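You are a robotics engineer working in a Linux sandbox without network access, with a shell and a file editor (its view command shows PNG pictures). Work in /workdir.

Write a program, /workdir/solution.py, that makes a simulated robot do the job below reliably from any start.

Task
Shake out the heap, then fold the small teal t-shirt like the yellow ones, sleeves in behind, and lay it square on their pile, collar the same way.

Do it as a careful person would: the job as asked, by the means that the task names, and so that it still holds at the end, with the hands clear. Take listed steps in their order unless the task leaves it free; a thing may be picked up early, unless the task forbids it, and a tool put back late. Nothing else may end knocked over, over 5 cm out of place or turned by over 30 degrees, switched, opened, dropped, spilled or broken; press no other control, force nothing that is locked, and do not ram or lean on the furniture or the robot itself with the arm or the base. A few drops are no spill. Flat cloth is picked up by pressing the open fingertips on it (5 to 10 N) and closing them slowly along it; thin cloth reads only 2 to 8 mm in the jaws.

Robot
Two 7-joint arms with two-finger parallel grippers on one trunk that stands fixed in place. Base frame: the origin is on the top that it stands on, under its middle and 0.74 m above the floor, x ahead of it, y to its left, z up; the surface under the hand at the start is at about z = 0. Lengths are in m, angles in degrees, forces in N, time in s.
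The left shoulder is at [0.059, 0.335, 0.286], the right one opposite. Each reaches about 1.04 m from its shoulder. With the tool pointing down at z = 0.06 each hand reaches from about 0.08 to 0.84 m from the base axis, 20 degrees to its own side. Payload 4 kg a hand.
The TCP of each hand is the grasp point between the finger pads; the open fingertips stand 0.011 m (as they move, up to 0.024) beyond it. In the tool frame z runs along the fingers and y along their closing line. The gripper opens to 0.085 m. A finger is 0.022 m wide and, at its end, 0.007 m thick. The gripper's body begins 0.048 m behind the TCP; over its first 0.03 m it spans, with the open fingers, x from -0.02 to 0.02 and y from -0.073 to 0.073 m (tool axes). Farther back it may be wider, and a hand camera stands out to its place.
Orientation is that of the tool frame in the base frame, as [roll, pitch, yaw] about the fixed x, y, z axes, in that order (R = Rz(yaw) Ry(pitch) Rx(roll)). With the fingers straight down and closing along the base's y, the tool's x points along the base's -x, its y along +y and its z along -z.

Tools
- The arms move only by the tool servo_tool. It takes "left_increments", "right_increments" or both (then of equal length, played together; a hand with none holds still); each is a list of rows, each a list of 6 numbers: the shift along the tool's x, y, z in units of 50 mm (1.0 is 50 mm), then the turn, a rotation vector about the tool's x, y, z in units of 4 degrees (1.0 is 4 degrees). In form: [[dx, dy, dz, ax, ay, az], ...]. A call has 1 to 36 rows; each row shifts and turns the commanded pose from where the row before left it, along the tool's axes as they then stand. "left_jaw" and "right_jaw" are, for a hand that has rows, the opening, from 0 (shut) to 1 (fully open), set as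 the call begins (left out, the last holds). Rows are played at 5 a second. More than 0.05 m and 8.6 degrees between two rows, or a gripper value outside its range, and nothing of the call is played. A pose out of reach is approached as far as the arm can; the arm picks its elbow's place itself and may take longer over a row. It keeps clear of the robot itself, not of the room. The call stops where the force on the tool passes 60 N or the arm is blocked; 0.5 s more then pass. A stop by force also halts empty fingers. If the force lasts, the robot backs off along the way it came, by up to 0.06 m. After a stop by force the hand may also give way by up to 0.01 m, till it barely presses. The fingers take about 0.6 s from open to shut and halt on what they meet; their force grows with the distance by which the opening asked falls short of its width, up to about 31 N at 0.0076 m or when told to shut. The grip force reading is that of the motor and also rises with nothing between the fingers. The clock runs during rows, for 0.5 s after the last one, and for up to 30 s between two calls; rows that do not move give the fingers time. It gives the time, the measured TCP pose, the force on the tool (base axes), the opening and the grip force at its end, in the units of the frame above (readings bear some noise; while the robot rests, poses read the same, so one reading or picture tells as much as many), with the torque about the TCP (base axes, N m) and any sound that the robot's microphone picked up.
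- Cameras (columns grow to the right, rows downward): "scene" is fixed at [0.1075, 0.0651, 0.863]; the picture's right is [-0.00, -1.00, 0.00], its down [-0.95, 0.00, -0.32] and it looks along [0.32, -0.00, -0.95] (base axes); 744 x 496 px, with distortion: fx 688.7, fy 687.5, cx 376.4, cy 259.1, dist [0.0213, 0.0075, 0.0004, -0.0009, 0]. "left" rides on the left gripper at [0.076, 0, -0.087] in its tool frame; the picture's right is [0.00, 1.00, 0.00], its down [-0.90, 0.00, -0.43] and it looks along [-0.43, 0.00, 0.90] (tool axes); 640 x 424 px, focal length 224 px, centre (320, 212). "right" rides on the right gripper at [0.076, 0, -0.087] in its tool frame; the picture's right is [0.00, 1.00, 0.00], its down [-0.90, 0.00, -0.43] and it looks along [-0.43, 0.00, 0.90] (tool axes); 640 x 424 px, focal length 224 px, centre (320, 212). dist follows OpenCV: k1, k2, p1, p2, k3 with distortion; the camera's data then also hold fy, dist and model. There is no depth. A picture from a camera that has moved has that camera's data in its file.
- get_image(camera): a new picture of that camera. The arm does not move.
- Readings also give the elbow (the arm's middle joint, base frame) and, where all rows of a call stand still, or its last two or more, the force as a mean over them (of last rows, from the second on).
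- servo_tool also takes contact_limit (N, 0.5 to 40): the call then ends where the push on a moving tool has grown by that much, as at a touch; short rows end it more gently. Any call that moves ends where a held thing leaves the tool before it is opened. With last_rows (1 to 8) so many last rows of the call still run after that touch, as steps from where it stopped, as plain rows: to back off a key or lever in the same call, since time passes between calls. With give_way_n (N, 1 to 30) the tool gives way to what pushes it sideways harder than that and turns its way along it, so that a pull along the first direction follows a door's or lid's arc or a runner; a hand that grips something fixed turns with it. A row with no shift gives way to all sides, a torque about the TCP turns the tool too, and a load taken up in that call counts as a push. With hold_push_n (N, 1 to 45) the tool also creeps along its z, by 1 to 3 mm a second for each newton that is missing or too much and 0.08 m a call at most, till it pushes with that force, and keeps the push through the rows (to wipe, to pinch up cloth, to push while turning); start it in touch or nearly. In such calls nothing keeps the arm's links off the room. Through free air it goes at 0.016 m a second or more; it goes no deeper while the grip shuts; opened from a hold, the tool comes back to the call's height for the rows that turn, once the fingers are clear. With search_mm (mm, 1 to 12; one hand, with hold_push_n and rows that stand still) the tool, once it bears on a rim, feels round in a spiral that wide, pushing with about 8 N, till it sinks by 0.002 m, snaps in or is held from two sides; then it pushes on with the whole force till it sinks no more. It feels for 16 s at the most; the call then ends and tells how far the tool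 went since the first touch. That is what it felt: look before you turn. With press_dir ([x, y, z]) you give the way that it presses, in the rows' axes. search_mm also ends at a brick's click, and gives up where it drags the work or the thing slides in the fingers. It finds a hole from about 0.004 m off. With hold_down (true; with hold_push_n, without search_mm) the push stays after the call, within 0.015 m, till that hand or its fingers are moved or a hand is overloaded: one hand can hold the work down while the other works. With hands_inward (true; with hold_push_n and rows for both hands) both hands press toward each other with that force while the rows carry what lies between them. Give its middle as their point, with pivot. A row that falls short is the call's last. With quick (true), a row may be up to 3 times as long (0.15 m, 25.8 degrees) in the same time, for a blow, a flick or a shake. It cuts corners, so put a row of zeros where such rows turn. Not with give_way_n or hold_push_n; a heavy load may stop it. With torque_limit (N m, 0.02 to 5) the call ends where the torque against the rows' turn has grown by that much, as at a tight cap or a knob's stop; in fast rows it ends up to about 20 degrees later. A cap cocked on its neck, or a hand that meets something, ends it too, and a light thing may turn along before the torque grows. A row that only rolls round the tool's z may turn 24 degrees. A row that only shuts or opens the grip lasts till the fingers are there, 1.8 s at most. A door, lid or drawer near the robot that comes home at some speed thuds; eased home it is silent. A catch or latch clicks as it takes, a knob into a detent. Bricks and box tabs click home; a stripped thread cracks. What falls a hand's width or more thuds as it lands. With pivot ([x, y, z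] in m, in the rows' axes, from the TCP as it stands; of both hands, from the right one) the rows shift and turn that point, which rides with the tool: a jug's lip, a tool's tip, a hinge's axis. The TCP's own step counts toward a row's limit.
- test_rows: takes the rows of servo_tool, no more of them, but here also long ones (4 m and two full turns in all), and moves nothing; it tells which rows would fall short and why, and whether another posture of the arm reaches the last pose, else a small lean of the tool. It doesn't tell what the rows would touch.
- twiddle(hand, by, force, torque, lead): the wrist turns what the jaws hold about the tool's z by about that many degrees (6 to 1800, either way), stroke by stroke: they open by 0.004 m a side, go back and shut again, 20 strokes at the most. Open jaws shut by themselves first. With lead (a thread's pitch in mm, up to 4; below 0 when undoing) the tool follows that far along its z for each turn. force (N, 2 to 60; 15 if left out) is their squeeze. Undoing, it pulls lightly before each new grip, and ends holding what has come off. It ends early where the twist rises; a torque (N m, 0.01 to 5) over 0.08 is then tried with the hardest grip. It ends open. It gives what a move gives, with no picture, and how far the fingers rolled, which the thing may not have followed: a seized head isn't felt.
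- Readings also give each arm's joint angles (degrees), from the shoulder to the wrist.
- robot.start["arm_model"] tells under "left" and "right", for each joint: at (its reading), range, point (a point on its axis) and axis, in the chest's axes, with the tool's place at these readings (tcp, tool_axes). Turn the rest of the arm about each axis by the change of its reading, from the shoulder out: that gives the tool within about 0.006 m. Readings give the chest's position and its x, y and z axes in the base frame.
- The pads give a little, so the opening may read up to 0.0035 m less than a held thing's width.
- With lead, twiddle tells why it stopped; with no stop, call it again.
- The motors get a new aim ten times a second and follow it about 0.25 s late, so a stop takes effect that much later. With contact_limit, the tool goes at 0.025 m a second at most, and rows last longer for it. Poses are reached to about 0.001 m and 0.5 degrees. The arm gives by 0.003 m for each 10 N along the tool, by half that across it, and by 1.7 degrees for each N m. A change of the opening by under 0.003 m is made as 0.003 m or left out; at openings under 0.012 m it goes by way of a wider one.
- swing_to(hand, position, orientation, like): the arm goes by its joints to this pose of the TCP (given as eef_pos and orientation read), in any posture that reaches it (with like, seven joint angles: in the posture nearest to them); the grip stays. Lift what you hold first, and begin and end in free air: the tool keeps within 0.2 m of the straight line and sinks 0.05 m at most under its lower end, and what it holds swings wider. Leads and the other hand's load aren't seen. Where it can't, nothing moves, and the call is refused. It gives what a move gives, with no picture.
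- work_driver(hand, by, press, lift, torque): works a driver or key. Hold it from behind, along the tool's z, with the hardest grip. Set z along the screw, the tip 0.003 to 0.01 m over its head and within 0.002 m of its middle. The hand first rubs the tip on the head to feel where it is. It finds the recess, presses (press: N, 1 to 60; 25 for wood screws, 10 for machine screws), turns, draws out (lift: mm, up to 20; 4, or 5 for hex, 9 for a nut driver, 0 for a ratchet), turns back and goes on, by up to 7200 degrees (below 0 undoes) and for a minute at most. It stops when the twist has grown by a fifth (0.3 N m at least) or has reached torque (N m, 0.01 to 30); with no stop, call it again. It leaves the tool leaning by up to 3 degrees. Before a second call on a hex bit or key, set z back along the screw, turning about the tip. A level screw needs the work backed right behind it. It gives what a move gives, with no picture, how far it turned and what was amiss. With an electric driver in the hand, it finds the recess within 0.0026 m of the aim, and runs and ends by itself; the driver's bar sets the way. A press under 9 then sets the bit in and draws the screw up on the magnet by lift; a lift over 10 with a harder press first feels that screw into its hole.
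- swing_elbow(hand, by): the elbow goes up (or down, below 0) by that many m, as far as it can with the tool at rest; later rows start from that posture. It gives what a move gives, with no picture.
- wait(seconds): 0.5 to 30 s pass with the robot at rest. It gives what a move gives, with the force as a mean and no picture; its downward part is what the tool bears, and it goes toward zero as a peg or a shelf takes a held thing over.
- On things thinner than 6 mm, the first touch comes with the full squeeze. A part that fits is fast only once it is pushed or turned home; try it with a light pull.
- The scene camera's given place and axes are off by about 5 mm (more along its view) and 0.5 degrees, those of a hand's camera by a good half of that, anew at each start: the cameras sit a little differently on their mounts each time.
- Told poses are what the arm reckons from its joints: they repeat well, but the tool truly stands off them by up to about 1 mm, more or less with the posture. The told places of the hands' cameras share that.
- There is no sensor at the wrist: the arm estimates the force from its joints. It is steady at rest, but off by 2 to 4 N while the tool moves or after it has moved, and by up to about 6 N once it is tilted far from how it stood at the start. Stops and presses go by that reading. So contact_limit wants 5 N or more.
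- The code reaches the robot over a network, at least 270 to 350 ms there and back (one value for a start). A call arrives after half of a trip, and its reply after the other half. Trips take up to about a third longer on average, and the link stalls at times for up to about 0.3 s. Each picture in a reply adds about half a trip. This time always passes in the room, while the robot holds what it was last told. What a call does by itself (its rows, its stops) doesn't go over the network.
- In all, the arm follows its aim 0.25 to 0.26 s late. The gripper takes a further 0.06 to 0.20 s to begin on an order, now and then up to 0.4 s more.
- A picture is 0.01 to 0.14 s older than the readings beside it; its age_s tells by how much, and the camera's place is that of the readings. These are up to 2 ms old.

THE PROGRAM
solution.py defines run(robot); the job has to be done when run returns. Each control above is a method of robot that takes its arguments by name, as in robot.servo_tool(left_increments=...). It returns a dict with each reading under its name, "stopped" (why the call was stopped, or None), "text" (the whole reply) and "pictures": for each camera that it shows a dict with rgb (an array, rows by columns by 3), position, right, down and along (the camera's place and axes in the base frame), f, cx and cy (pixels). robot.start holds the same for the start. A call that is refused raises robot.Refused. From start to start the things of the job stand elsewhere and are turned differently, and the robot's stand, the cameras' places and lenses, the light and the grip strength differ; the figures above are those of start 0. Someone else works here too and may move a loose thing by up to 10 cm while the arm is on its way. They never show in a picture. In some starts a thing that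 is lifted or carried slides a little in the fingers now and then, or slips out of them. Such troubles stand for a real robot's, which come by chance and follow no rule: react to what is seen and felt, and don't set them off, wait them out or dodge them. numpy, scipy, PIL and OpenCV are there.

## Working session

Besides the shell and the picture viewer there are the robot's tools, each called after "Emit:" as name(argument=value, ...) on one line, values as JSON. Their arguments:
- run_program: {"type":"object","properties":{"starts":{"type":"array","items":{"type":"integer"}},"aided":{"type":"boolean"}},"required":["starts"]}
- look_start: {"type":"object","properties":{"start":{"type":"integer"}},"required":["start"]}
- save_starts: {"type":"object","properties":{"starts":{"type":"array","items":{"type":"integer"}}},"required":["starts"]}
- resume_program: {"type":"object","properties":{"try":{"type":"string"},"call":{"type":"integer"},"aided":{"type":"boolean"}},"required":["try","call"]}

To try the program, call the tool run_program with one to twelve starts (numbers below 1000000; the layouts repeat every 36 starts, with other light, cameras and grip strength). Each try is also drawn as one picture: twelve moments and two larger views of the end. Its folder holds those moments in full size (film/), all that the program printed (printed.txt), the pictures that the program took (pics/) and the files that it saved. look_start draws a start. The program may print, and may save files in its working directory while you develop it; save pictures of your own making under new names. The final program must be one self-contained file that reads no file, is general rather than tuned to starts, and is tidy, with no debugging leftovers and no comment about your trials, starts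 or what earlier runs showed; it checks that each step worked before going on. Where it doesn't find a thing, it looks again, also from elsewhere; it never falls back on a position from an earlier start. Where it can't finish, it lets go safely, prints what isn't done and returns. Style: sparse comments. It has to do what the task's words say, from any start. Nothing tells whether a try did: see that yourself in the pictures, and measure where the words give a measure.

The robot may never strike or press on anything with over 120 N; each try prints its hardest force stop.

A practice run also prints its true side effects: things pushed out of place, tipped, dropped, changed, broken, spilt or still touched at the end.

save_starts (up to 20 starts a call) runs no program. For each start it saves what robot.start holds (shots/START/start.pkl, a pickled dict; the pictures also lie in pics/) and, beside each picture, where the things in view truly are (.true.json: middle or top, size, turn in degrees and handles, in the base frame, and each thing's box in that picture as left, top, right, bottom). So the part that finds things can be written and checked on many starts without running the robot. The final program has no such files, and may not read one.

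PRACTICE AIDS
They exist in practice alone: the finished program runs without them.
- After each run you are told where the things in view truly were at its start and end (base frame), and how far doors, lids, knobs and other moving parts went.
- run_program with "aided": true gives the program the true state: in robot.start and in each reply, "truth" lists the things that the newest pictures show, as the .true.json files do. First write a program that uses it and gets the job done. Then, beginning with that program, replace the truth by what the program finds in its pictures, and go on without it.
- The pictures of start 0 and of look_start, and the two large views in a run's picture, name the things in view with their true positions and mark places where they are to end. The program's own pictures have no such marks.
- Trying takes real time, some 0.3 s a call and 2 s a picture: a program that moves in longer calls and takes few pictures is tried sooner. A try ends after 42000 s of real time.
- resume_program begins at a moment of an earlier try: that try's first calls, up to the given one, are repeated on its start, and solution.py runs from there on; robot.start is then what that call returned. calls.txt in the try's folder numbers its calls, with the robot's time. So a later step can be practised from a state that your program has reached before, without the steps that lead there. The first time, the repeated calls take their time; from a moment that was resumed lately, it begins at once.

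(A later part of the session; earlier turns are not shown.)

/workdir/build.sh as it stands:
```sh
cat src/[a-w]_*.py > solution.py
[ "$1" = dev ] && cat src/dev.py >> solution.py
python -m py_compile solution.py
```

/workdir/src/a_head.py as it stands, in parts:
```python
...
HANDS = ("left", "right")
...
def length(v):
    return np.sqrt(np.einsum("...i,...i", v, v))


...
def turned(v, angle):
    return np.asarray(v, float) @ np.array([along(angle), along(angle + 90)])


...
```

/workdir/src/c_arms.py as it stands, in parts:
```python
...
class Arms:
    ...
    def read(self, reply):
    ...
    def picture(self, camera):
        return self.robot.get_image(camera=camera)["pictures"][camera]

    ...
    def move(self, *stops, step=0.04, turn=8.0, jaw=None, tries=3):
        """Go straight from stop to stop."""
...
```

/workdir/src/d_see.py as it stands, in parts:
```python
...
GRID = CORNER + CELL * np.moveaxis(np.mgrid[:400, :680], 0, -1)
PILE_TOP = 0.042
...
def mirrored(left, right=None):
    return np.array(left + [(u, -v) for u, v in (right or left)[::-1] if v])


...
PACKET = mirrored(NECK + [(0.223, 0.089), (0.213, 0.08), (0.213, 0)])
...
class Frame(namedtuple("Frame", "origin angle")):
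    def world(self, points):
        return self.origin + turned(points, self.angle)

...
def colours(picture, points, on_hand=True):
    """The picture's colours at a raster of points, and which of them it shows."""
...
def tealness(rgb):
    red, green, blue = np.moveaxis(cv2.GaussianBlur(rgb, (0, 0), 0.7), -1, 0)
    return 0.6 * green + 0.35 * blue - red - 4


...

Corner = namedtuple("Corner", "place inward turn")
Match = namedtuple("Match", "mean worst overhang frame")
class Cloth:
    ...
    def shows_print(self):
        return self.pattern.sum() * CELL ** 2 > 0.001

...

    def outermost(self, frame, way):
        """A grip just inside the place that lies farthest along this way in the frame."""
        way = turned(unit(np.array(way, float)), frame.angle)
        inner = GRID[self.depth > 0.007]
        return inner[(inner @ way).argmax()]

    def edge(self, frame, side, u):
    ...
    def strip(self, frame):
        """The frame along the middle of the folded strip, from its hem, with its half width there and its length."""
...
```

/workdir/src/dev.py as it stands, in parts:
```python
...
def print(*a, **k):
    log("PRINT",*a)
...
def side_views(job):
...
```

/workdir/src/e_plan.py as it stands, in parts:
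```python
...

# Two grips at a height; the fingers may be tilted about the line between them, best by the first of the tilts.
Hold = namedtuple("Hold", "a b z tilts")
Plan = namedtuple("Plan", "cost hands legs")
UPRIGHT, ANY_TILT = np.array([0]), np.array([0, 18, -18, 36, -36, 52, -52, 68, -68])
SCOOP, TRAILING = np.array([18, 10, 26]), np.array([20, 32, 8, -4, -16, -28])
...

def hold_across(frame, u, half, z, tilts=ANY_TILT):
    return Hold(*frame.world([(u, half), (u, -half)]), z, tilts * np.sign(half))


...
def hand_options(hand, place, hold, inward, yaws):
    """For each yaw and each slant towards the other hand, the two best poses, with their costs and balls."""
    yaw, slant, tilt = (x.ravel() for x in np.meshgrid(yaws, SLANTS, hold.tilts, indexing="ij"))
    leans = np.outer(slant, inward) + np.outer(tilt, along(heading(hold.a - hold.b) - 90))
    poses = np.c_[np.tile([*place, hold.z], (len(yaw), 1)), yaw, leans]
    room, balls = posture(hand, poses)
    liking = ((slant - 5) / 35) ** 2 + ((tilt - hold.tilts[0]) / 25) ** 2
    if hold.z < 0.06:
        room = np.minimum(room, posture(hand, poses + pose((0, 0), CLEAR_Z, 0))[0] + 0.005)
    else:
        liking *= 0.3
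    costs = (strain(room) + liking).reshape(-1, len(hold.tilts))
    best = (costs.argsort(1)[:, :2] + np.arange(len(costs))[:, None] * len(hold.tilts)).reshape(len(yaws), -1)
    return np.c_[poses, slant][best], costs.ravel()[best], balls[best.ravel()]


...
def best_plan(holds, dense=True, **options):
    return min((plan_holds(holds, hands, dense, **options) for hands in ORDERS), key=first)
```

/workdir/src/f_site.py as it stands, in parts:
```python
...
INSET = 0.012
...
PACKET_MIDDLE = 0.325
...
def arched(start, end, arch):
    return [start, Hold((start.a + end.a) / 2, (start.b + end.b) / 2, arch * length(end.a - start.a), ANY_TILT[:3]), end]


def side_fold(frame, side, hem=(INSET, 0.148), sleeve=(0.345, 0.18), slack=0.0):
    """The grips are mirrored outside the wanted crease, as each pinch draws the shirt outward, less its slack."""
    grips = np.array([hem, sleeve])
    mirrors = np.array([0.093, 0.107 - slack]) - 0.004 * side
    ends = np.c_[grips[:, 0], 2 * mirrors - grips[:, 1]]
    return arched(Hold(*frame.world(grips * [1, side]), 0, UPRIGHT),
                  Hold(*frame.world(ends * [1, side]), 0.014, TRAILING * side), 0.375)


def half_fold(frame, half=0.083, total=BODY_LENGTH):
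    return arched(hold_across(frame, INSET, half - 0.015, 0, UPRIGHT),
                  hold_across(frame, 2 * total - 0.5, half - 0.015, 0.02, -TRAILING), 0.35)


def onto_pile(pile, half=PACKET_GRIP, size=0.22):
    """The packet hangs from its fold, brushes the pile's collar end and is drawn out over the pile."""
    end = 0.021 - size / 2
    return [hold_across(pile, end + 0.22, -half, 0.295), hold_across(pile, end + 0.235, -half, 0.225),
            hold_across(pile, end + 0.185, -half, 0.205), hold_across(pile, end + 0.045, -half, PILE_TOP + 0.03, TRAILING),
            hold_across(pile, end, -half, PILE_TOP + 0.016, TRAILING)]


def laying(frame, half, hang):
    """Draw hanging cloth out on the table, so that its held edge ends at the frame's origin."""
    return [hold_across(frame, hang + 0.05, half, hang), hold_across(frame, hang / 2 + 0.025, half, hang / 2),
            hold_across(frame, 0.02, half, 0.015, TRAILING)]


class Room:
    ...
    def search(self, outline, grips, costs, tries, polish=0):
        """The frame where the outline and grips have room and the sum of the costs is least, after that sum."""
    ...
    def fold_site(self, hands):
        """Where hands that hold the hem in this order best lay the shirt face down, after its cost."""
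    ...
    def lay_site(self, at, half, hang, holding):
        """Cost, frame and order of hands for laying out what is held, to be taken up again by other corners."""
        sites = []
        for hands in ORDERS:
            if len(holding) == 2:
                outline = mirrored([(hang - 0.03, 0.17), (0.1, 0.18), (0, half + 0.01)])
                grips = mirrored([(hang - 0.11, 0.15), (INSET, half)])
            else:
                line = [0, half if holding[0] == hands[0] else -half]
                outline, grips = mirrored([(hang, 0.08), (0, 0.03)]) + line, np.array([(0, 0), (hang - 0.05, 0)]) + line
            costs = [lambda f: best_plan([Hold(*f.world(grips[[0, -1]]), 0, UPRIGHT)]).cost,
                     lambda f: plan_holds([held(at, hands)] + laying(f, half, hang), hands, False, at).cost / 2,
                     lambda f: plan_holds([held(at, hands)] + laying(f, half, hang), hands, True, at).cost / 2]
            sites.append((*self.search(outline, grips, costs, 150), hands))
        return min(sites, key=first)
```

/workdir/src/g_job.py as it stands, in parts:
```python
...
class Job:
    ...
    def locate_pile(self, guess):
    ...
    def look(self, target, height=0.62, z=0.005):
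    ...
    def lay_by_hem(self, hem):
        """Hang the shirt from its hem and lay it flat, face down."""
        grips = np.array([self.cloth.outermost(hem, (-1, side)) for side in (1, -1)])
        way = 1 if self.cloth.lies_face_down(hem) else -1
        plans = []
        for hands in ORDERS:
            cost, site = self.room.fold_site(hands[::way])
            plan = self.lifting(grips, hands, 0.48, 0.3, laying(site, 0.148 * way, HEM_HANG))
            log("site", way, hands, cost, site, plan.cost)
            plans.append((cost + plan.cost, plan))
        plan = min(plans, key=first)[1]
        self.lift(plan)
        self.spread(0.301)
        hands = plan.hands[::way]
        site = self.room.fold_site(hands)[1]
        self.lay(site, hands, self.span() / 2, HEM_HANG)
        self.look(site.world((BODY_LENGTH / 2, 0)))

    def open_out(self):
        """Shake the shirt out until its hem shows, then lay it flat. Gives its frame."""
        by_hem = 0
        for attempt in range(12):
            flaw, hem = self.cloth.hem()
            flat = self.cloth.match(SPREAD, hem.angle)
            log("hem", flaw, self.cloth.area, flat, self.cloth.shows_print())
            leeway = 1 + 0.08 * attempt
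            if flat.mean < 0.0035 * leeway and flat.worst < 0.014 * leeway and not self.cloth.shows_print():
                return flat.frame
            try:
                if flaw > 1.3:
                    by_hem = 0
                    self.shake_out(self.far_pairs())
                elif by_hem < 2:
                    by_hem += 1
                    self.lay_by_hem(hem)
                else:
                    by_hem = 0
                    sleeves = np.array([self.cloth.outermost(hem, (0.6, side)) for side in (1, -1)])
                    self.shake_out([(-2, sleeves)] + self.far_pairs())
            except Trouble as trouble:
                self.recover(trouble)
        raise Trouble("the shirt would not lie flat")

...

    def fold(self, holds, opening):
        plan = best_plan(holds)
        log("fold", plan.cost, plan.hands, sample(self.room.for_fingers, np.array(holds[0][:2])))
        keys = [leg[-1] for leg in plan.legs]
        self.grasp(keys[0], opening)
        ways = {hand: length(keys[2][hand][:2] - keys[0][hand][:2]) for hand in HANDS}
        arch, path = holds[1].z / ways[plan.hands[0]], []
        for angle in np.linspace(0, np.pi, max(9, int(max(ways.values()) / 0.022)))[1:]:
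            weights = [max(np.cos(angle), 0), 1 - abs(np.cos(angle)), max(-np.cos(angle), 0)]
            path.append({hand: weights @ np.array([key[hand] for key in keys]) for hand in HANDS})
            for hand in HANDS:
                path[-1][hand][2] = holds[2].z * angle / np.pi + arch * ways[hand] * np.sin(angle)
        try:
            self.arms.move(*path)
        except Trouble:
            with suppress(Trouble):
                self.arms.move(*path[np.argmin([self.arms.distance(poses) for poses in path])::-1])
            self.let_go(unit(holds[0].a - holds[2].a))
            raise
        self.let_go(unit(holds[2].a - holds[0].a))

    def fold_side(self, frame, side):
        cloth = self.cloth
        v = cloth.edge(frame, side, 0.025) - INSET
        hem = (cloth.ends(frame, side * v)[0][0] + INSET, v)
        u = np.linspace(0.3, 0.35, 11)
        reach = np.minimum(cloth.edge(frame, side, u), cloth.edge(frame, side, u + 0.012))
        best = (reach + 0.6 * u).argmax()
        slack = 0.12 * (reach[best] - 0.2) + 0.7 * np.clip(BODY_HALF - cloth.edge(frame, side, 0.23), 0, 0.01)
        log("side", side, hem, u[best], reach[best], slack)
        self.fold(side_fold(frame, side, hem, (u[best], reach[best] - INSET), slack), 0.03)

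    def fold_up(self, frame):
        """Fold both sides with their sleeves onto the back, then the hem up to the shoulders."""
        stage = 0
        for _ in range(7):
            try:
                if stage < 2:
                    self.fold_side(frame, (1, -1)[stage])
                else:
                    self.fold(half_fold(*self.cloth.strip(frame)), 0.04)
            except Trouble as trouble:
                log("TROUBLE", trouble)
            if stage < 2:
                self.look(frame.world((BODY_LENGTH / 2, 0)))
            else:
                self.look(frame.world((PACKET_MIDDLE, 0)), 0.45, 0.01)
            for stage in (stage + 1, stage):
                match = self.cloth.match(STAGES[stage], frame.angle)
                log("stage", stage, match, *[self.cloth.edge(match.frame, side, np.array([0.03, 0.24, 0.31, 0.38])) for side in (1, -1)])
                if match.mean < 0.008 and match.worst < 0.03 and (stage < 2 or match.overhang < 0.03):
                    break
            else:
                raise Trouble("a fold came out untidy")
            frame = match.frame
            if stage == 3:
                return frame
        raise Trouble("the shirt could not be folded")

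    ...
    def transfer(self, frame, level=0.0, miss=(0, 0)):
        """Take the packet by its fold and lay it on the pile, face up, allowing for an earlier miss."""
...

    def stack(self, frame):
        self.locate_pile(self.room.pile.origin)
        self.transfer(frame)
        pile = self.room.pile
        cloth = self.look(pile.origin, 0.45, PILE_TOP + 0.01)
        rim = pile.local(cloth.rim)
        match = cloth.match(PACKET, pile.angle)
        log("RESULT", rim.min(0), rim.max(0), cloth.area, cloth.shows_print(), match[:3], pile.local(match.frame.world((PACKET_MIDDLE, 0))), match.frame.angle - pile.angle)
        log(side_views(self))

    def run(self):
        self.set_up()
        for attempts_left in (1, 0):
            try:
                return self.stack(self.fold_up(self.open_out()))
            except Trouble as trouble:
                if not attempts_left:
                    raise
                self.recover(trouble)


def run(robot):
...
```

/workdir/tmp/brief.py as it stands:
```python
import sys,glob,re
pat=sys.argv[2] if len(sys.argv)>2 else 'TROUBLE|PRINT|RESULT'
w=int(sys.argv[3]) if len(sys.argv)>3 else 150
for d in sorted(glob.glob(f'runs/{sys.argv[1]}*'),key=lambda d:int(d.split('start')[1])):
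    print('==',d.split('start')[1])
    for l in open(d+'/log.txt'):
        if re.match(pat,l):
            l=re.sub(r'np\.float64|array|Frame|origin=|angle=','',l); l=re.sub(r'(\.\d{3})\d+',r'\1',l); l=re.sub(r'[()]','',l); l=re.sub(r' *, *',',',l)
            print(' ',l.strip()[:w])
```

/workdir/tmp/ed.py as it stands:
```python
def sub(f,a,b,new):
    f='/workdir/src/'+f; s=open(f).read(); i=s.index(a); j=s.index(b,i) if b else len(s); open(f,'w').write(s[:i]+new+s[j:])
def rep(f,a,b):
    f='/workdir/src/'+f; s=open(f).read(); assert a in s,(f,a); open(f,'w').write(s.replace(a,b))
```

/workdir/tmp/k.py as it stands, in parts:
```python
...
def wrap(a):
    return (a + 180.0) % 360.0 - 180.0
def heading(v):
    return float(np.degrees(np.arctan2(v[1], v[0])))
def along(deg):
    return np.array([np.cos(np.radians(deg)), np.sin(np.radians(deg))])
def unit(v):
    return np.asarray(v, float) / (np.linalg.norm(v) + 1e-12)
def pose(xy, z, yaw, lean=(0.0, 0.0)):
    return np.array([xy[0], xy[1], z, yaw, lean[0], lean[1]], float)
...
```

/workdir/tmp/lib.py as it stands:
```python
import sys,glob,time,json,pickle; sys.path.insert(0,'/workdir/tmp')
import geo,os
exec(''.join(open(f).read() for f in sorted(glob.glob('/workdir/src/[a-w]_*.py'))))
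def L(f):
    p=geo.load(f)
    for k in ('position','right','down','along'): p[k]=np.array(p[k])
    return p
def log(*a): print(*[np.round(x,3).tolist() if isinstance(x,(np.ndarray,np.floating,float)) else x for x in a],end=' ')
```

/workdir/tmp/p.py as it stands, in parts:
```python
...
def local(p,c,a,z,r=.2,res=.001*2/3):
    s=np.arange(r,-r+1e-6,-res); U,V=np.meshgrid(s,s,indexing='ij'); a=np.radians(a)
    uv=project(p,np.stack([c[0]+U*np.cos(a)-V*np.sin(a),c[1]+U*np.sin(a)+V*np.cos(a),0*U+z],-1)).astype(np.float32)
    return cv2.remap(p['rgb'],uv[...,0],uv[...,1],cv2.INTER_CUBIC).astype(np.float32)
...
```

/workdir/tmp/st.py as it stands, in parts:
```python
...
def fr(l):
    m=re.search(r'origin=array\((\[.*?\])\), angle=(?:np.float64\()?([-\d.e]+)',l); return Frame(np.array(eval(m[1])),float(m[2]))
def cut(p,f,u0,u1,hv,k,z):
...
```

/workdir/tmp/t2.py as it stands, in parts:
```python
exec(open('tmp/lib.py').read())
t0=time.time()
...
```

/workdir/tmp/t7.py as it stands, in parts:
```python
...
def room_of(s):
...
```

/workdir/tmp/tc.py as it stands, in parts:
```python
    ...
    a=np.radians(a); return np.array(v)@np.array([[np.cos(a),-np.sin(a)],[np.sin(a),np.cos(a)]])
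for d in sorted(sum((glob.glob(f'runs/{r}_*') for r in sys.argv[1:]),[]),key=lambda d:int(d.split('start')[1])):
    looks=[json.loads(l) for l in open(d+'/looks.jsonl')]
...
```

```bash
cd /workdir && python tmp/brief.py 019_start73 '^hem|^face|^site|^lay_out|^carry|^lift|TROUBLE' 150; cat > tmp/lo.py <<'E'
exec(open('tmp/lib.py').read())
import re
def fr(l):
    m=re.search(r'origin=array\((\[.*?\])\), angle=(?:np.float64\()?([-\d.e]+)',l); return Frame(np.array(eval(m[1])),float(m[2]))
for d in sorted(glob.glob('runs/01[89]*')):
    f=None
    for l in open(d+'/log.txt'):
        if l.startswith('lay_out'): f=fr(l); half=l.split()[-1]
        if l.startswith('  look') and '[([' in l: last=eval(l[l.index('[(['):])[0]
        if l.startswith('hem') and f:
            print(d[-2:],half,np.round(f.local(np.array(last[0])[:,:2])*100).astype(int).tolist()); f=None
E
python tmp/lo.py
```

```text
== 73
  hem 3.676 0.03 Matchmean=0.049,worst=0.05,overhang=-0.038,frame=[ 0.178,-0.036],58.122 True
  lift 2.784 'right','left'
  lay_out 2.363 [0.596,0.204],-180 'right','left' 0.21
  carry 4.825
  hem 0.583 0.092 Matchmean=0.021,worst=0.05,overhang=0.028,frame=[0.437,0.381],-69.093 False
  face 0.265 0.909 0.02
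  site -1 'left','right' 12.512 [ 0.539,-0.041],118.749 5.4
  site -1 'right','left' 15.729 [ 0.545,-0.082],104.234 155.484
  lift 5.4 'left','right'
  carry 5.166
  hem 0.519 0.13 Matchmean=0.006,worst=0.023,overhang=0.024,frame=[ 0.549,-0.038 ],119.848 False
  face 0.393 1.0 0.025
  site 1 'left','right' 15.729 [ 0.545,-0.082],104.234 51.201
  site 1 'right','left' 12.512 [ 0.539,-0.041],118.749 4.99
  lift 4.99 'right','left'
  TROUBLE the cloth is not in the fingers
  hem 0.405 0.13 Matchmean=0.007,worst=0.029,overhang=0.022,frame=[ 0.547,-0.043],118.253 False
  lift 0.779 'right','left'
  lay_out 1.072 [0.593,0.204],-180 'right','left' 0.223
  carry 2.642
  hem 0.365 0.11 Matchmean=0.013,worst=0.05,overhang=0.030,frame=[0.278,0.180],1.490 False
  face 0.328 1.0 0.055
  site 1 'left','right' 15.729 [ 0.545,-0.082],104.234 14.146
  site 1 'right','left' 12.512 [ 0.539,-0.041],118.749 179.301
  lift 14.146 'left','right'
  carry 15.189
  hem 0.343 0.132 Matchmean=0.002,worst=0.011,overhang=0.006,frame=[ 0.562,-0.080],103.793 True
  face 0.407 0.682 0.028
  site -1 'left','right' 12.512 [ 0.539,-0.041],118.749 42.119
  site -1 'right','left' 15.729 [ 0.545,-0.082],104.234 73.772
  lift 42.119 'left','right'
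  carry 22.77
  hem 0.27 0.138 Matchmean=0.002,worst=0.006,overhang=0.016,frame=[ 0.574,-0.037],115.103 False
  carry 9.628
60 0.202 [[24, 16], [26, -15], [1, -20], [6, 23]]
61 0.211 [[26, 17], [24, -14], [2, -20], [7, 26]]
62 0.211 [[22, 16], [26, -15], [2, -23], [4, 21]]
62 0.22 [[33, 15], [33, -17], [4, -21], [1, 19]]
63 0.212 [[26, -13], [25, 15], [5, 22], [6, -24]]
64 0.202 [[26, -15], [26, 15], [1, 20], [7, -24]]
65 0.213 [[26, -15], [25, 14], [2, 20], [6, -24]]
66 0.212 [[26, -16], [24, 14], [2, 20], [6, -25]]
67 0.209 [[24, 17], [26, -14], [2, -21], [6, 23]]
68 0.203 [[25, 6], [21, -20], [17, -25], [28, 10]]
68 0.108 [[22, -6], [39, 3], [22, 19], [2, -9]]
68 0.24 [[18, -5], [0, 17], [28, 9], [2, -26]]
68 0.253 [[28, -17], [31, 15], [3, 26], [-1, -21]]
69 0.125 [[25, -13], [26, 13], [4, 14], [4, -12]]
69 0.239 [[4, -24], [16, -3], [2, 23], [29, -10]]
69 0.241 [[33, 16], [32, -15], [-1, -23], [1, 25]]
70 0.21 [[24, -14], [26, 14], [5, 24], [6, -23]]
71 0.212 [[25, 16], [26, -15], [5, -24], [7, 24]]
73 0.21 [[27, -15], [26, 14], [5, 22], [5, -22]]
73 0.223 [[33, -12], [32, 17], [3, 22], [0, -22]]
74 0.208 [[23, 16], [27, -15], [3, -22], [5, 22]]
75 0.201 [[24, 11], [21, -18], [3, -22], [6, 21]]
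76 0.209 [[23, -15], [27, 15], [5, 25], [4, -21]]
77 0.208 [[25, -15], [26, 14], [3, 22], [6, -23]]
78 0.216 [[25, -12], [26, 17], [4, 23], [4, -20]]
79 0.207 [[26, -14], [27, 14], [5, 23], [5, -22]]
80 0.199 [[23, 13], [20, -17], [6, -24], [6, 21]]
81 0.209 [[25, 17], [24, -14], [2, -21], [8, 25]]
82 0.205 [[27, -15], [26, 15], [3, 20], [5, -23]]
83 0.212 [[23, 16], [26, -14], [2, -21], [6, 23]]
84 0.214 [[26, -16], [26, 14], [4, 20], [7, -25]]
84 0.205 [[36, -16], [32, 15], [2, 17], [-1, -19]]
84 0.265 [[20, -5], [1, -27], [28, -9], [2, 21]]
84 0.225 [[37, -13], [29, 17], [-5, 11], [7, -29]]
```

```bash
cd /workdir && cat > tmp/nk.py <<'E'
exec(open('tmp/lib.py').read())
import re
def fr(l):
    m=re.search(r'origin=array\((\[.*?\])\), angle=(?:np.float64\()?([-\d.e]+)',l); return Frame(np.array(eval(m[1])),float(m[2]))
def hands(l): return [np.array(eval(x)) for x in re.findall(r'[lr]:(\[.*?\])',l)]
R=[]
for d in sorted(sum((glob.glob(f'runs/{r}_*') for r in sys.argv[1:]),[])):
    ls=open(d+'/log.txt').read().split('\n'); i=[k for k,l in enumerate(ls) if l.startswith('stack')][0]
    s2=fr([l for l in ls[:i] if l.startswith('stage 2')][-1]); s3=fr([l for l in ls[:i] if l.startswith('stage 3')][-1])
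    tr=lambda l:eval(l[l.index('[(['):])[0]
    t0=tr([l for l in ls[:i] if '[([' in l][-1])
    g=[k for k in range(i,len(ls)) if 'jaw 0 ' in ls[k]][0]; a,b=hands(ls[g])
    def gf(a,b,n):
        m=(a[:2]+b[:2])/2; ang=heading(a[:2]-b[:2])+90
        if (np.array(n[:2])-m)@along(ang)<0: ang+=180
        return Frame(m,ang)
    f0=gf(a,b,t0[1]); n0=f0.local(np.array(t0[1][:2]))
    th=tr([l for l in ls[g:] if '[([' in l][0]); k=[k for k in range(g,len(ls)) if '[([' in ls[k]][0]
    a,b=hands([l for l in ls[:k] if l.startswith('  servo')][-1])
    r=[k for k in range(g+1,len(ls)) if ' jaw ' in ls[k]][0]; a1,b1=hands(ls[r-1]); t1=tr([l for l in ls[r:] if '[([' in l][0])
    f1=gf(a1,b1,t1[1]); n1=f1.local(np.array(t1[1][:2]))
    fh=Frame((a[:2]+b[:2])/2,f1.angle); nh=fh.local(np.array(th[1][:2]))
    print(d[-2:],'neck table',np.round(n0*1000),'hang',np.round(nh*1000),round(1000*(a[2]-th[1][2])),'end',np.round(n1*1000),'strip-grasp angle %.1f'%wrap(s2.angle-f0.angle),'neck in s2 %.0f s3 %.0f'%(1000*s2.local(np.array(t0[1][:2]))[1],1000*s3.local(np.array(t0[1][:2]))[1]), 'span %.0f'%(1000*length(a1[:2]-b1[:2])))
    R.append([n0[1]*1000,nh[1]*1000,n1[1]*1000,wrap(s2.angle-f0.angle)])
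print(np.round(np.corrcoef(np.array(R).T),2), np.std(R,0), np.mean(R,0))
E
python tmp/nk.py 018 019
```

```text
60 neck table [208.  -9.] hang [21. -0.] 218 end [212.  -6.] strip-grasp angle -1.5 neck in s2 -13 s3 -10 span 133
61 neck table [200.  -0.] hang [20.  2.] 206 end [202. -17.] strip-grasp angle 1.1 neck in s2 -3 s3 -3 span 127
62 neck table [201. -14.] hang [23.  1.] 211 end [205.  -9.] strip-grasp angle 1.1 neck in s2 -13 s3 -15 span 125
63 neck table [208.  10.] hang [ 15. -19.] 217 end [206. -17.] strip-grasp angle 3.9 neck in s2 -4 s3 8 span 144
64 neck table [211.  -1.] hang [19. -4.] 216 end [203.  10.] strip-grasp angle 4.6 neck in s2 -18 s3 -2 span 134
65 neck table [203.  -4.] hang [ 5. 22.] 204 end [200.  -1.] strip-grasp angle 1.0 neck in s2 -10 s3 -8 span 140
66 neck table [199.   1.] hang [24. -6.] 208 end [198.  -4.] strip-grasp angle -1.8 neck in s2 14 s3 2 span 141
67 neck table [192.   1.] hang [17. -6.] 195 end [183.   7.] strip-grasp angle -2.7 neck in s2 8 s3 5 span 136
68 neck table [181.  -7.] hang [41. -1.] 182 end [184.   5.] strip-grasp angle -1.5 neck in s2 -10 s3 -6 span 142
69 neck table [206.  -6.] hang [17.  1.] 208 end [203. -13.] strip-grasp angle 2.7 neck in s2 -22 s3 -6 span 141
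70 neck table [204. -16.] hang [24.  7.] 214 end [206.   4.] strip-grasp angle -1.0 neck in s2 -14 s3 -15 span 149
71 neck table [181. -24.] hang [22. 13.] 184 end [173.  16.] strip-grasp angle -2.8 neck in s2 -19 s3 -22 span 124
73 neck table [207.  12.] hang [ 19. -11.] 214 end [195. -20.] strip-grasp angle 3.3 neck in s2 1 s3 9 span 139
74 neck table [194.   6.] hang [12. -8.] 199 end [189. -19.] strip-grasp angle 2.8 neck in s2 -6 s3 4 span 140
75 neck table [186.   4.] hang [21. -9.] 193 end [183. -19.] strip-grasp angle -1.1 neck in s2 7 s3 2 span 142
76 neck table [219.  -0.] hang [29. -6.] 222 end [214.  13.] strip-grasp angle -0.3 neck in s2 3 s3 -2 span 137
77 neck table [195.  30.] hang [ 21. -25.] 203 end [188. -31.] strip-grasp angle 2.3 neck in s2 31 s3 31 span 146
78 neck table [192.   0.] hang [16. -3.] 197 end [186.   6.] strip-grasp angle -0.3 neck in s2 -7 s3 -1 span 138
79 neck table [204.  -0.] hang [28. -5.] 216 end [207.  -4.] strip-grasp angle 0.3 neck in s2 -6 s3 -2 span 135
80 neck table [199.  -5.] hang [31.  6.] 206 end [202.   5.] strip-grasp angle 0.5 neck in s2 -3 s3 -4 span 142
81 neck table [191.   2.] hang [ 15. -10.] 199 end [189. -10.] strip-grasp angle -0.2 neck in s2 -3 s3 -0 span 148
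82 neck table [208.   1.] hang [ 23. -14.] 221 end [210.  -1.] strip-grasp angle -0.9 neck in s2 10 s3 1 span 144
83 neck table [196.   4.] hang [ 30. -13.] 203 end [199.   1.] strip-grasp angle -0.3 neck in s2 10 s3 4 span 147
84 neck table [189. -19.] hang [24.  3.] 204 end [195.   2.] strip-grasp angle 1.4 neck in s2 -26 s3 -20 span 142
[[ 1.   -0.79 -0.66  0.4 ]
 [-0.79  1.    0.52 -0.26]
 [-0.66  0.52  1.   -0.48]
 [ 0.4  -0.26 -0.48  1.  ]] [10.69609169  9.83883287 11.76805654  1.9894571 ] [-1.36366222 -3.6768035  -4.24629773  0.45264428]
```

```bash
cd /workdir && cat > tmp/nk2.py <<'E'
exec(open('tmp/lib.py').read())
import re
def fr(l):
    m=re.search(r'origin=array\((\[.*?\])\), angle=(?:np.float64\()?([-\d.e]+)',l); return Frame(np.array(eval(m[1])),float(m[2]))
for d in sorted(sum((glob.glob(f'runs/{r}_*') for r in sys.argv[1:]),[])):
    out={}
    for l in open(d+'/log.txt'):
        if '[([' in l: t=eval(l[l.index('[(['):])[0]
        if l.startswith(('hem','stage')):
            k='0' if l[0]=='h' else l[6]; f=fr(l); out[k]=(f,t,l)
    f0=out['0'][0]
    I=lambda p:np.round(1000*p).astype(int).tolist()
    s=f"{d[-2:]} m{float(re.search(r'mean=np.float64.(.{6})',out['0'][2])[1])*1000:.1f} corners {I(f0.local(np.array(out['0'][1][0])[:,:2]))}".replace(', ',',')
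    for k in '012': s+=f" |n{I(out[k][0].local(np.array(out[k][1][1][:2])))} d{I(f0.local(np.array(out[k][1][1][:2])))[1]}".replace(', ',',')
    print(s,'top',out['0'][1][3])
E
python tmp/nk2.py 018 019
```

```text
60 m2.1 corners [[4,-168],[1,153],[302,171],[323,-155]] |n[422,-5] d-5 |n[430,-8] d3 |n[430,-12] d-13 top 0.028
61 m1.5 corners [[-1,-165],[2,156],[304,182],[315,-163]] |n[427,-6] d-6 |n[428,-6] d-3 |n[427,-12] d-14 top 0.026
62 m3.1 corners [[16,-169],[7,153],[318,180],[279,-165]] |n[426,-8] d-8 |n[430,-16] d2 |n[430,-17] d-5 top 0.03
63 m2.8 corners [[4,-145],[4,150],[304,188],[363,-177]] |n[431,1] d1 |n[430,8] d8 |n[429,4] d-4 top 0.031
64 m2.9 corners [[20,-158],[15,141],[349,223],[371,-176]] |n[436,1] d1 |n[439,-13] d6 |n[426,-3] d8 top 0.021
65 m2.7 corners [[12,-160],[0,147],[336,227],[369,-166]] |n[430,-1] d-1 |n[434,-21] d1 |n[431,-6] d-5 top 0.023
66 m3.6 corners [[12,-150],[8,148],[356,182],[312,-151]] |n[428,10] d10 |n[432,0] d18 |n[429,3] d8 top 0.03
67 m1.4 corners [[1,-160],[7,157],[308,173],[306,-186]] |n[427,3] d3 |n[428,6] d10 |n[427,7] d1 top 0.032
68 m2.6 corners [[7,-150],[-3,157],[337,237],[335,-235]] |n[422,4] d4 |n[422,-10] d8 |n[421,-7] d2 top 0.02
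69 m3.1 corners [[-5,-168],[-3,142],[291,179],[293,-164]] |n[418,-7] d-7 |n[418,-8] d5 |n[424,-19] d-5 top 0.032
70 m2.5 corners [[1,-165],[4,138],[318,175],[366,-186]] |n[434,-6] d-6 |n[436,-33] d-3 |n[433,-16] d-8 top 0.027
71 m2.3 corners [[-5,-167],[10,148],[301,176],[302,-173]] |n[416,-13] d-13 |n[423,-19] d-5 |n[421,-24] d-13 top 0.028
73 m2.4 corners [[26,-133],[8,162],[304,214],[357,-188]] |n[433,9] d9 |n[434,11] d10 |n[436,3] d4 top 0.025
74 m2.9 corners [[-7,-166],[-4,157],[315,220],[300,-201]] |n[416,-5] d-5 |n[423,7] d2 |n[423,-1] d1 top 0.031
75 m1.8 corners [[11,-146],[5,148],[300,206],[326,-155]] |n[419,3] d3 |n[421,4] d6 |n[421,4] d-5 top 0.035
76 m3.7 corners [[20,-163],[18,140],[329,217],[371,-186]] |n[435,-3] d-3 |n[434,-5] d1 |n[433,-4] d-3 top 0.022
77 m3.6 corners [[9,-144],[17,143],[336,226],[368,-178]] |n[431,7] d7 |n[428,16] d11 |n[429,24] d2 top 0.029
78 m3.0 corners [[3,-152],[3,145],[328,214],[361,-184]] |n[423,-3] d-3 |n[425,-1] d0 |n[421,-2] d-6 top 0.023
79 m2.7 corners [[28,-150],[12,143],[292,177],[341,-237]] |n[427,2] d2 |n[425,-3] d8 |n[428,-9] d0 top 0.035
80 m3.2 corners [[8,-166],[1,144],[301,174],[331,-148]] |n[425,1] d1 |n[426,-4] d6 |n[426,-4] d-5 top 0.031
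81 m1.9 corners [[3,-157],[2,164],[310,216],[313,-209]] |n[421,0] d0 |n[426,-4] d1 |n[421,-8] d-3 top 0.029
82 m2.0 corners [[9,-162],[4,144],[288,205],[347,-205]] |n[419,0] d0 |n[422,-2] d3 |n[429,4] d-6 top 0.022
83 m1.4 corners [[3,-161],[6,150],[308,177],[328,-158]] |n[425,4] d4 |n[426,8] d9 |n[425,3] d-6 top 0.024
84 m5.7 corners [[10,-153],[4,146],[297,222],[338,-181]] |n[420,-2] d-2 |n[421,-15] d3 |n[421,-21] d-2 top 0.027
```

```bash
cd /workdir && cat > tmp/cr.py <<'E'
exec(open('tmp/lib.py').read())
import re
def fr(l):
    m=re.search(r'origin=array\((\[.*?\])\), angle=(?:np.float64\()?([-\d.e]+)',l); return Frame(np.array(eval(m[1])),float(m[2]))
def hands(l): return [np.array(eval(x)) for x in re.findall(r'[lr]:(\[.*?\])',l)]
I=lambda p:np.round(1000*np.array(p)).astype(int).tolist()
R=[]
for d in sorted(sum((glob.glob(f'runs/{r}_*') for r in sys.argv[1:]),[])):
    s=d[-2:]; f=None; prev=None
    for l in open(d+'/log.txt'):
        if '[([' in l: t=eval(l[l.index('[(['):])[0]
        if l.startswith('hem'): f=fr(l); t0=t
        if l.startswith('side'): side=int(l.split()[1]); g=None
        if f and 'jaw 0 ' in l: g=hands(l)
        if l.startswith('  servo') and ' jaw ' not in l and 'w0.00' in l: e=hands(l)
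        if l.startswith(('stage 1','stage 2')):
            f1=fr(l); E=[eval(x) for x in re.findall(r'\[[^\[\]]*\]',l)[-2:]]
            n0=f.local(np.array(t0[1][:2]))[1]; n1=f1.local(np.array(t[1][:2]))[1]
            G=max((f.local(x[:2]) for x in g),key=first); En=max((f.local(x[:2]) for x in e),key=first)
            edge=E[side<0][3]-side*n1
            mirror=side*((G[1]+En[1])/2-n0)
            corner=max(f.local(np.array(t0[0])[2:,:2]),key=lambda p:p[1]*side)
            s+=f" | n0 {I(side*n0):3d} grip {I([G[0],side*(G[1]-n0)])} corner {I([corner[0],side*(corner[1]-n0)])} mirror {I(mirror):3d} crease {I(edge):3d} diff {I(edge-mirror):3d}".replace(', ',',')
            R.append([edge,mirror,side*n0,G[0],side*(G[1]-n0),corner[0],side*(corner[1]-n0)])
            f,t0=f1,t
    print(s)
R=np.array(R)*1000; print(R.mean(0).round(1),R.std(0).round(1),(R[:,0]-R[:,1]).std())
for cols in ([1],[1,3],[1,3,4],[1,3,4,5,6]):
    A=np.c_[np.ones(len(R)),R[:,cols]-R[:,cols].mean(0)]; w=np.linalg.lstsq(A,R[:,0],rcond=None)[0]; print(cols,w.round(2),(R[:,0]-A@w).std().round(1))
E
python tmp/cr.py 018 019
```

```text
60 | n0  -5 grip [345,175] corner [302,176] mirror 114 crease  94 diff -20 | n0   8 grip [347,172] corner [330,155] mirror 101 crease  78 diff -23
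61 | n0  -6 grip [311,198] corner [304,188] mirror 114 crease  95 diff -20 | n0   6 grip [350,173] corner [320,162] mirror 104 crease  73 diff -30
62 | n0  -8 grip [351,195] corner [318,188] mirror 117 crease 104 diff -13 | n0  16 grip [340,153] corner [280,162] mirror  93 crease  69 diff -25
63 | n0   1 grip [330,179] corner [304,187] mirror 108 crease  81 diff -27 | n0  -8 grip [349,195] corner [370,181] mirror 116 crease 111 diff  -5
64 | n0   1 grip [330,213] corner [349,222] mirror 108 crease 103 diff  -5 | n0  13 grip [345,192] corner [370,177] mirror  97 crease  89 diff  -8
65 | n0  -1 grip [325,224] corner [336,228] mirror 110 crease 110 diff   0 | n0  21 grip [350,184] corner [365,162] mirror  88 crease  86 diff  -2
66 | n0  10 grip [335,179] corner [356,172] mirror  99 crease  93 diff  -6 | n0   0 grip [349,179] corner [314,163] mirror 109 crease  94 diff -15
67 | n0   3 grip [345,164] corner [308,169] mirror 105 crease  80 diff -26 | n0  -6 grip [350,183] corner [308,196] mirror 115 crease  96 diff -20
68 | n0   4 grip [329,223] corner [337,232] mirror 104 crease  98 diff  -6 | n0  10 grip [323,231] corner [331,241] mirror  99 crease  89 diff -10
69 | n0  -7 grip [346,178] corner [291,186] mirror 116 crease  95 diff -21 | n0   8 grip [335,168] corner [294,169] mirror 101 crease  66 diff -35
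70 | n0  -6 grip [315,200] corner [318,181] mirror 115 crease 124 diff   8 | n0  33 grip [334,184] corner [360,179] mirror  76 crease  73 diff  -3
71 | n0 -13 grip [345,192] corner [301,189] mirror 122 crease 110 diff -12 | n0  19 grip [351,170] corner [306,164] mirror  90 crease  56 diff -34
73 | n0   9 grip [330,173] corner [304,205] mirror  91 crease  79 diff -12 | n0 -11 grip [339,210] corner [360,198] mirror 117 crease 118 diff   2
74 | n0  -5 grip [306,216] corner [315,225] mirror 101 crease  81 diff -20 | n0  -7 grip [310,203] corner [312,208] mirror 111 crease  82 diff -29
75 | n0   3 grip [334,177] corner [300,204] mirror 101 crease  86 diff -15 | n0  -4 grip [350,186] corner [329,161] mirror 114 crease  93 diff -22
76 | n0  -3 grip [325,207] corner [329,220] mirror  99 crease  96 diff  -3 | n0   5 grip [350,193] corner [370,185] mirror 102 crease  89 diff -13
77 | n0   7 grip [326,204] corner [336,219] mirror  89 crease  66 diff -23 | n0 -16 grip [350,201] corner [372,187] mirror 124 crease 120 diff  -3
78 | n0  -3 grip [335,199] corner [328,217] mirror 103 crease  90 diff -13 | n0   1 grip [350,192] corner [364,184] mirror 107 crease  99 diff  -9
79 | n0   2 grip [334,172] corner [292,175] mirror 102 crease  90 diff -11 | n0   3 grip [316,230] corner [338,243] mirror 101 crease  83 diff -18
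80 | n0   1 grip [350,168] corner [301,174] mirror 105 crease  94 diff -11 | n0   4 grip [350,178] corner [332,155] mirror 107 crease  88 diff -19
81 | n0   0 grip [320,199] corner [310,216] mirror 101 crease  93 diff  -9 | n0   4 grip [309,214] corner [317,210] mirror 103 crease  85 diff -18
82 | n0   0 grip [299,201] corner [288,205] mirror 100 crease  87 diff -12 | n0   2 grip [339,204] corner [351,207] mirror 106 crease  95 diff -11
83 | n0   4 grip [349,167] corner [308,173] mirror 101 crease  81 diff -21 | n0  -8 grip [343,189] corner [330,168] mirror 117 crease  92 diff -25
84 | n0  -2 grip [305,205] corner [297,223] mirror 103 crease  98 diff  -5 | n0  15 grip [335,160] corner [338,183] mirror  91 crease  65 diff -27
[ 89.9 104.5   1.9 335.1 190.7 324.8 191.2] [14.2  9.5  9.1 14.7 18.7 25.1 23.7] 9.686048092836108
[1] [89.87  1.09] 9.6
[1, 3] [89.87  1.12 -0.1 ] 9.5
[1, 3, 4] [89.87  0.94  0.14  0.31] 8.4
[1, 3, 4, 5, 6] [ 8.987e+01  1.130e+00 -1.000e-01  6.000e-02  1.900e-01  4.000e-02] 7.8
```

```bash
cd /workdir && cat > tmp/e1.py <<'E'
exec(open('tmp/ed.py').read())
# tilt compensation
rep('e_plan.py','''best by the first of the tilts.
Hold = namedtuple("Hold", "a b z tilts")''','''best by the first of the tilts.
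# Thick cloth needs more length to bend out of fingers that trail less: bend is that length for each degree.
Hold = namedtuple("Hold", "a b z tilts bend", defaults=[0.0])''')
rep('e_plan.py','''def hold_across(frame, u, half, z, tilts=ANY_TILT):
    return Hold(*frame.world([(u, half), (u, -half)]), z, tilts * np.sign(half))''','''def hold_across(frame, u, half, z, tilts=ANY_TILT, bend=0.0):
    return Hold(*frame.world([(u, half), (u, -half)]), z, tilts * np.sign(half), bend)''')
rep('e_plan.py','''    leans = np.outer(slant, inward) + np.outer(tilt, along(heading(hold.a - hold.b) - 90))
    poses = np.c_[np.tile([*place, hold.z], (len(yaw), 1)), yaw, leans]
''','''    across = along(heading(hold.a - hold.b) - 90)
    places = place + np.outer(hold.tilts[0] - tilt, across * hold.bend)
    poses = np.c_[places, np.full(len(yaw), hold.z), yaw, np.outer(slant, inward) + np.outer(tilt, across)]
''')
sub('f_site.py','def side_fold','def half_fold','''def side_fold(frame, side, hem=(INSET, 0.148), sleeve=(0.345, 0.18), ends=(0.05, 0.05)):
    grips = np.array([hem, sleeve])
    return arched(Hold(*frame.world(grips * [1, side]), 0, UPRIGHT),
                  Hold(*frame.world(np.c_[grips[:, 0], ends] * [1, side]), 0.028, TRAILING * side), 0.375)


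''')
sub('f_site.py','    end = 0.021','def laying','''    end = 0.015 - size / 2
    return [hold_across(pile, end + 0.22, -half, 0.295), hold_across(pile, end + 0.235, -half, 0.225),
            hold_across(pile, end + 0.185, -half, 0.205),
            hold_across(pile, end + 0.045, -half, PILE_TOP + 0.03, TRAILING, 0.0004),
            hold_across(pile, end, -half, PILE_TOP + 0.016, TRAILING, 0.0004)]


''')
rep('f_site.py','''mirrored([(hang - 0.11, 0.15), (INSET, half)])''','''mirrored([(hang - 0.08, 0.15), (INSET, half)])''')
rep('d_see.py','''Corner = namedtuple''','''def crease(picture, frame, side, near):
    """Points (u, distance from the axis) of a side's edge that a hand camera sees from close by."""
    u, v = np.meshgrid(np.arange(0.02, 0.39, 0.002), np.arange(0.04, 0.16, 0.001), indexing="ij")
    rgb, seen = colours(picture, np.dstack([frame.world(np.dstack([u, side * v])), np.full(u.shape, 0.008)]))
    teal = ndimage.binary_opening(seen & (tealness(rgb) > 0), np.ones((3, 3)))
    rows, columns = np.arange(len(u)), (teal * v).argmax(1)
    clear = ndimage.minimum_filter1d(seen, 15, mode="constant")[rows, columns]
    return np.c_[u[:, 0], v[0, columns]][clear & (np.abs(u[:, 0] - near) < 0.09)]


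Corner = namedtuple''')
rep('d_see.py','''    def outermost(self, frame, way):
        """A grip just inside the place that lies farthest along this way in the frame."""
        way = turned(unit(np.array(way, float)), frame.angle)
        inner = GRID[self.depth > 0.007]
        return inner[(inner @ way).argmax()]
''','''    def outermost(self, frame, way, free):
        """A grip just inside the free place that lies farthest along this way in the frame."""
        way, inner = turned(unit(np.array(way, float)), frame.angle), self.depth > 0.007
        return GRID[inner][(GRID[inner] @ way + 3 * np.minimum(free[inner] + 0.005, 0)).argmax()]
''')
rep('g_job.py','outermost(hem, (-1, side))','outermost(hem, (-1, side), self.room.for_fingers)')
rep('g_job.py','''np.array([self.cloth.outermost(hem, (0.6, side)) for side in (1, -1)])''','''np.array([self.cloth.outermost(hem, (0.6, side), self.room.for_fingers) for side in (1, -1)])''')
rep('g_job.py','    def fold(self, holds, opening):','    def fold(self, holds, opening, trim=None):')
rep('g_job.py','''            self.arms.move(*path)
        except Trouble:''','''            self.arms.move(*path)
            if trim:
                trim()
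        except Trouble:''')
sub('g_job.py','    def fold_side','    def fold_up','''    def trim_crease(self, frame, side, wanted):
        """Draw the held flap on, as far as the hands' cameras show that its crease still lies too far out."""
        for gain, drop in ((1.4, 0.004), (1.9, 0.01), (0, 0)):
            goal = {}
            for hand, q in self.arms.at.items():
                u = frame.local(q[:2])[0]
                edge = crease(self.arms.picture(hand), frame, side, u)
                excess = np.median(edge[:, 1] - np.interp(edge[:, 0], *wanted)) if len(edge) > 5 else 0.003 + 0.007 * u
                log("crease", side, gain, hand, frame.local(q[:2]), len(edge), edge.mean(0) if len(edge) else [0, 0], excess)
                goal[hand] = q + pose(along(frame.angle - 90 * side) * np.clip(gain * excess, -0.012, 0.05), -drop, 0)
            if gain:
                self.arms.move(goal, step=0.015)

    def fold_side(self, frame, side):
        """Each pinch draws the shirt a little towards it, and the crease with it."""
        cloth = self.cloth
        v = cloth.edge(frame, side, 0.025) - INSET
        hem = (cloth.ends(frame, side * v)[0][0] + INSET, v)
        u = np.linspace(0.3, 0.35, 11)
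        reach = np.minimum(cloth.edge(frame, side, u), cloth.edge(frame, side, u + 0.012))
        best = (reach + 0.6 * u).argmax()
        sleeve = (u[best], reach[best] - INSET)
        marks, creases = np.array([0.03, 0.24, 0.34]), np.array([0.082, 0.088, 0.089])
        if side < 0:
            creases += np.clip(creases - np.median(cloth.edge(frame, 1, marks[:, None] + [-0.01, 0, 0.01]).reshape(3, 3), 1), -0.008, 0.008)
        ends = (2 * creases[0] + 0.038 - hem[1], 2 * creases[2] + 0.068 - sleeve[1])
        log("side", side, hem, sleeve, creases)
        self.fold(side_fold(frame, side, hem, sleeve, ends), 0.03, lambda: self.trim_crease(frame, side, (marks, creases + 0.005)))

''')
sub('g_job.py','    def stack(self, frame):','    def run(self)','''    def stack(self, frame):
        self.locate_pile(self.room.pile.origin)
        for level in (0, PILE_TOP):
            self.transfer(frame, level)
            pile = self.room.pile
            cloth = self.look(pile.origin, 0.45, PILE_TOP + 0.01)
            rim = pile.local(cloth.rim)
            match = cloth.match(PACKET, pile.angle)
            log("RESULT", rim.min(0), rim.max(0), cloth.area, cloth.shows_print(), np.array(match[:3]), pile.local(match.frame.world((PACKET_MIDDLE, 0))), match.frame.angle - pile.angle)
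            frame = match.frame
            log(side_views(self))

''')
rep('g_job.py','''            frame = match.frame
            if stage == 3:
                return frame''','''            if stage == 3:
                return Frame(match.frame.world((PACKET_MIDDLE, 0)), (match.frame.angle + 2 * frame.angle) / 3)
            frame = match.frame''')
rep('g_job.py','''            frame = match.frame
            log(side_views''','''            frame = Frame(match.frame.world((PACKET_MIDDLE, 0)), match.frame.angle)
            log(side_views''')
rep('g_job.py','''                    self.fold(half_fold(*self.cloth.strip(frame)), 0.04)''','''                    frame, half, total = self.cloth.strip(frame)
                    self.fold(half_fold(frame, half, total), 0.04)''')
E
python tmp/e1.py; sh build.sh dev; grep -n "def edge" -A6 src/d_see.py
```

```text
276:    def edge(self, frame, side, u):
277-        """How far the cloth reaches to one side of the frame's axis, at each u."""
278-        v = np.arange(0, 0.3, 0.001)
279-        points = np.stack(np.broadcast_arrays(np.reshape(u, (-1, 1)), side * v), -1)
280-        return np.squeeze(((sample(self.depth, frame.world(points)) > 0) * v).max(1))
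281-
282-    def ends(self, frame, v):
```

```bash
cd /workdir && sed -i 's/else 0.003 + 0.007 \* u/else 0.0046 + 0.02 * u/' src/g_job.py && sh build.sh dev && cp -r src old/src_020 && cat > tmp/t10.py <<'E'
__name__='x'
exec(open('tmp/t7.py').read())
r=room_of(35); print(r.fold_site(HANDS))
p=best_plan(onto_pile(r.pile),firm=.12); print(p.cost,[ (np.round(r.pile.local(q[:2]),3),q[2:].round(2)) for q in p.legs[-1][-1].values()])
f=glob.glob('shots/0/pics/000_left.png')[0]; pic=L(f); print(crease(pic,Frame(np.array([.2,.1]),0),1,.2).shape)
E
python tmp/t10.py
```

```text
(np.float64(6.107938518194538), Frame(origin=array([ 0.28319479, -0.25666124]), angle=np.float64(56.98143648088662)))
1.2857409496776233 [(array([-0.095, -0.068]), array([ 6.000e-02,  8.200e+01, -2.259e+01, -1.702e+01])), (array([-0.09 ,  0.068]), array([ 6.000e-02,  8.200e+01, -6.530e+00,  1.102e+01]))]
(0, 2)
```

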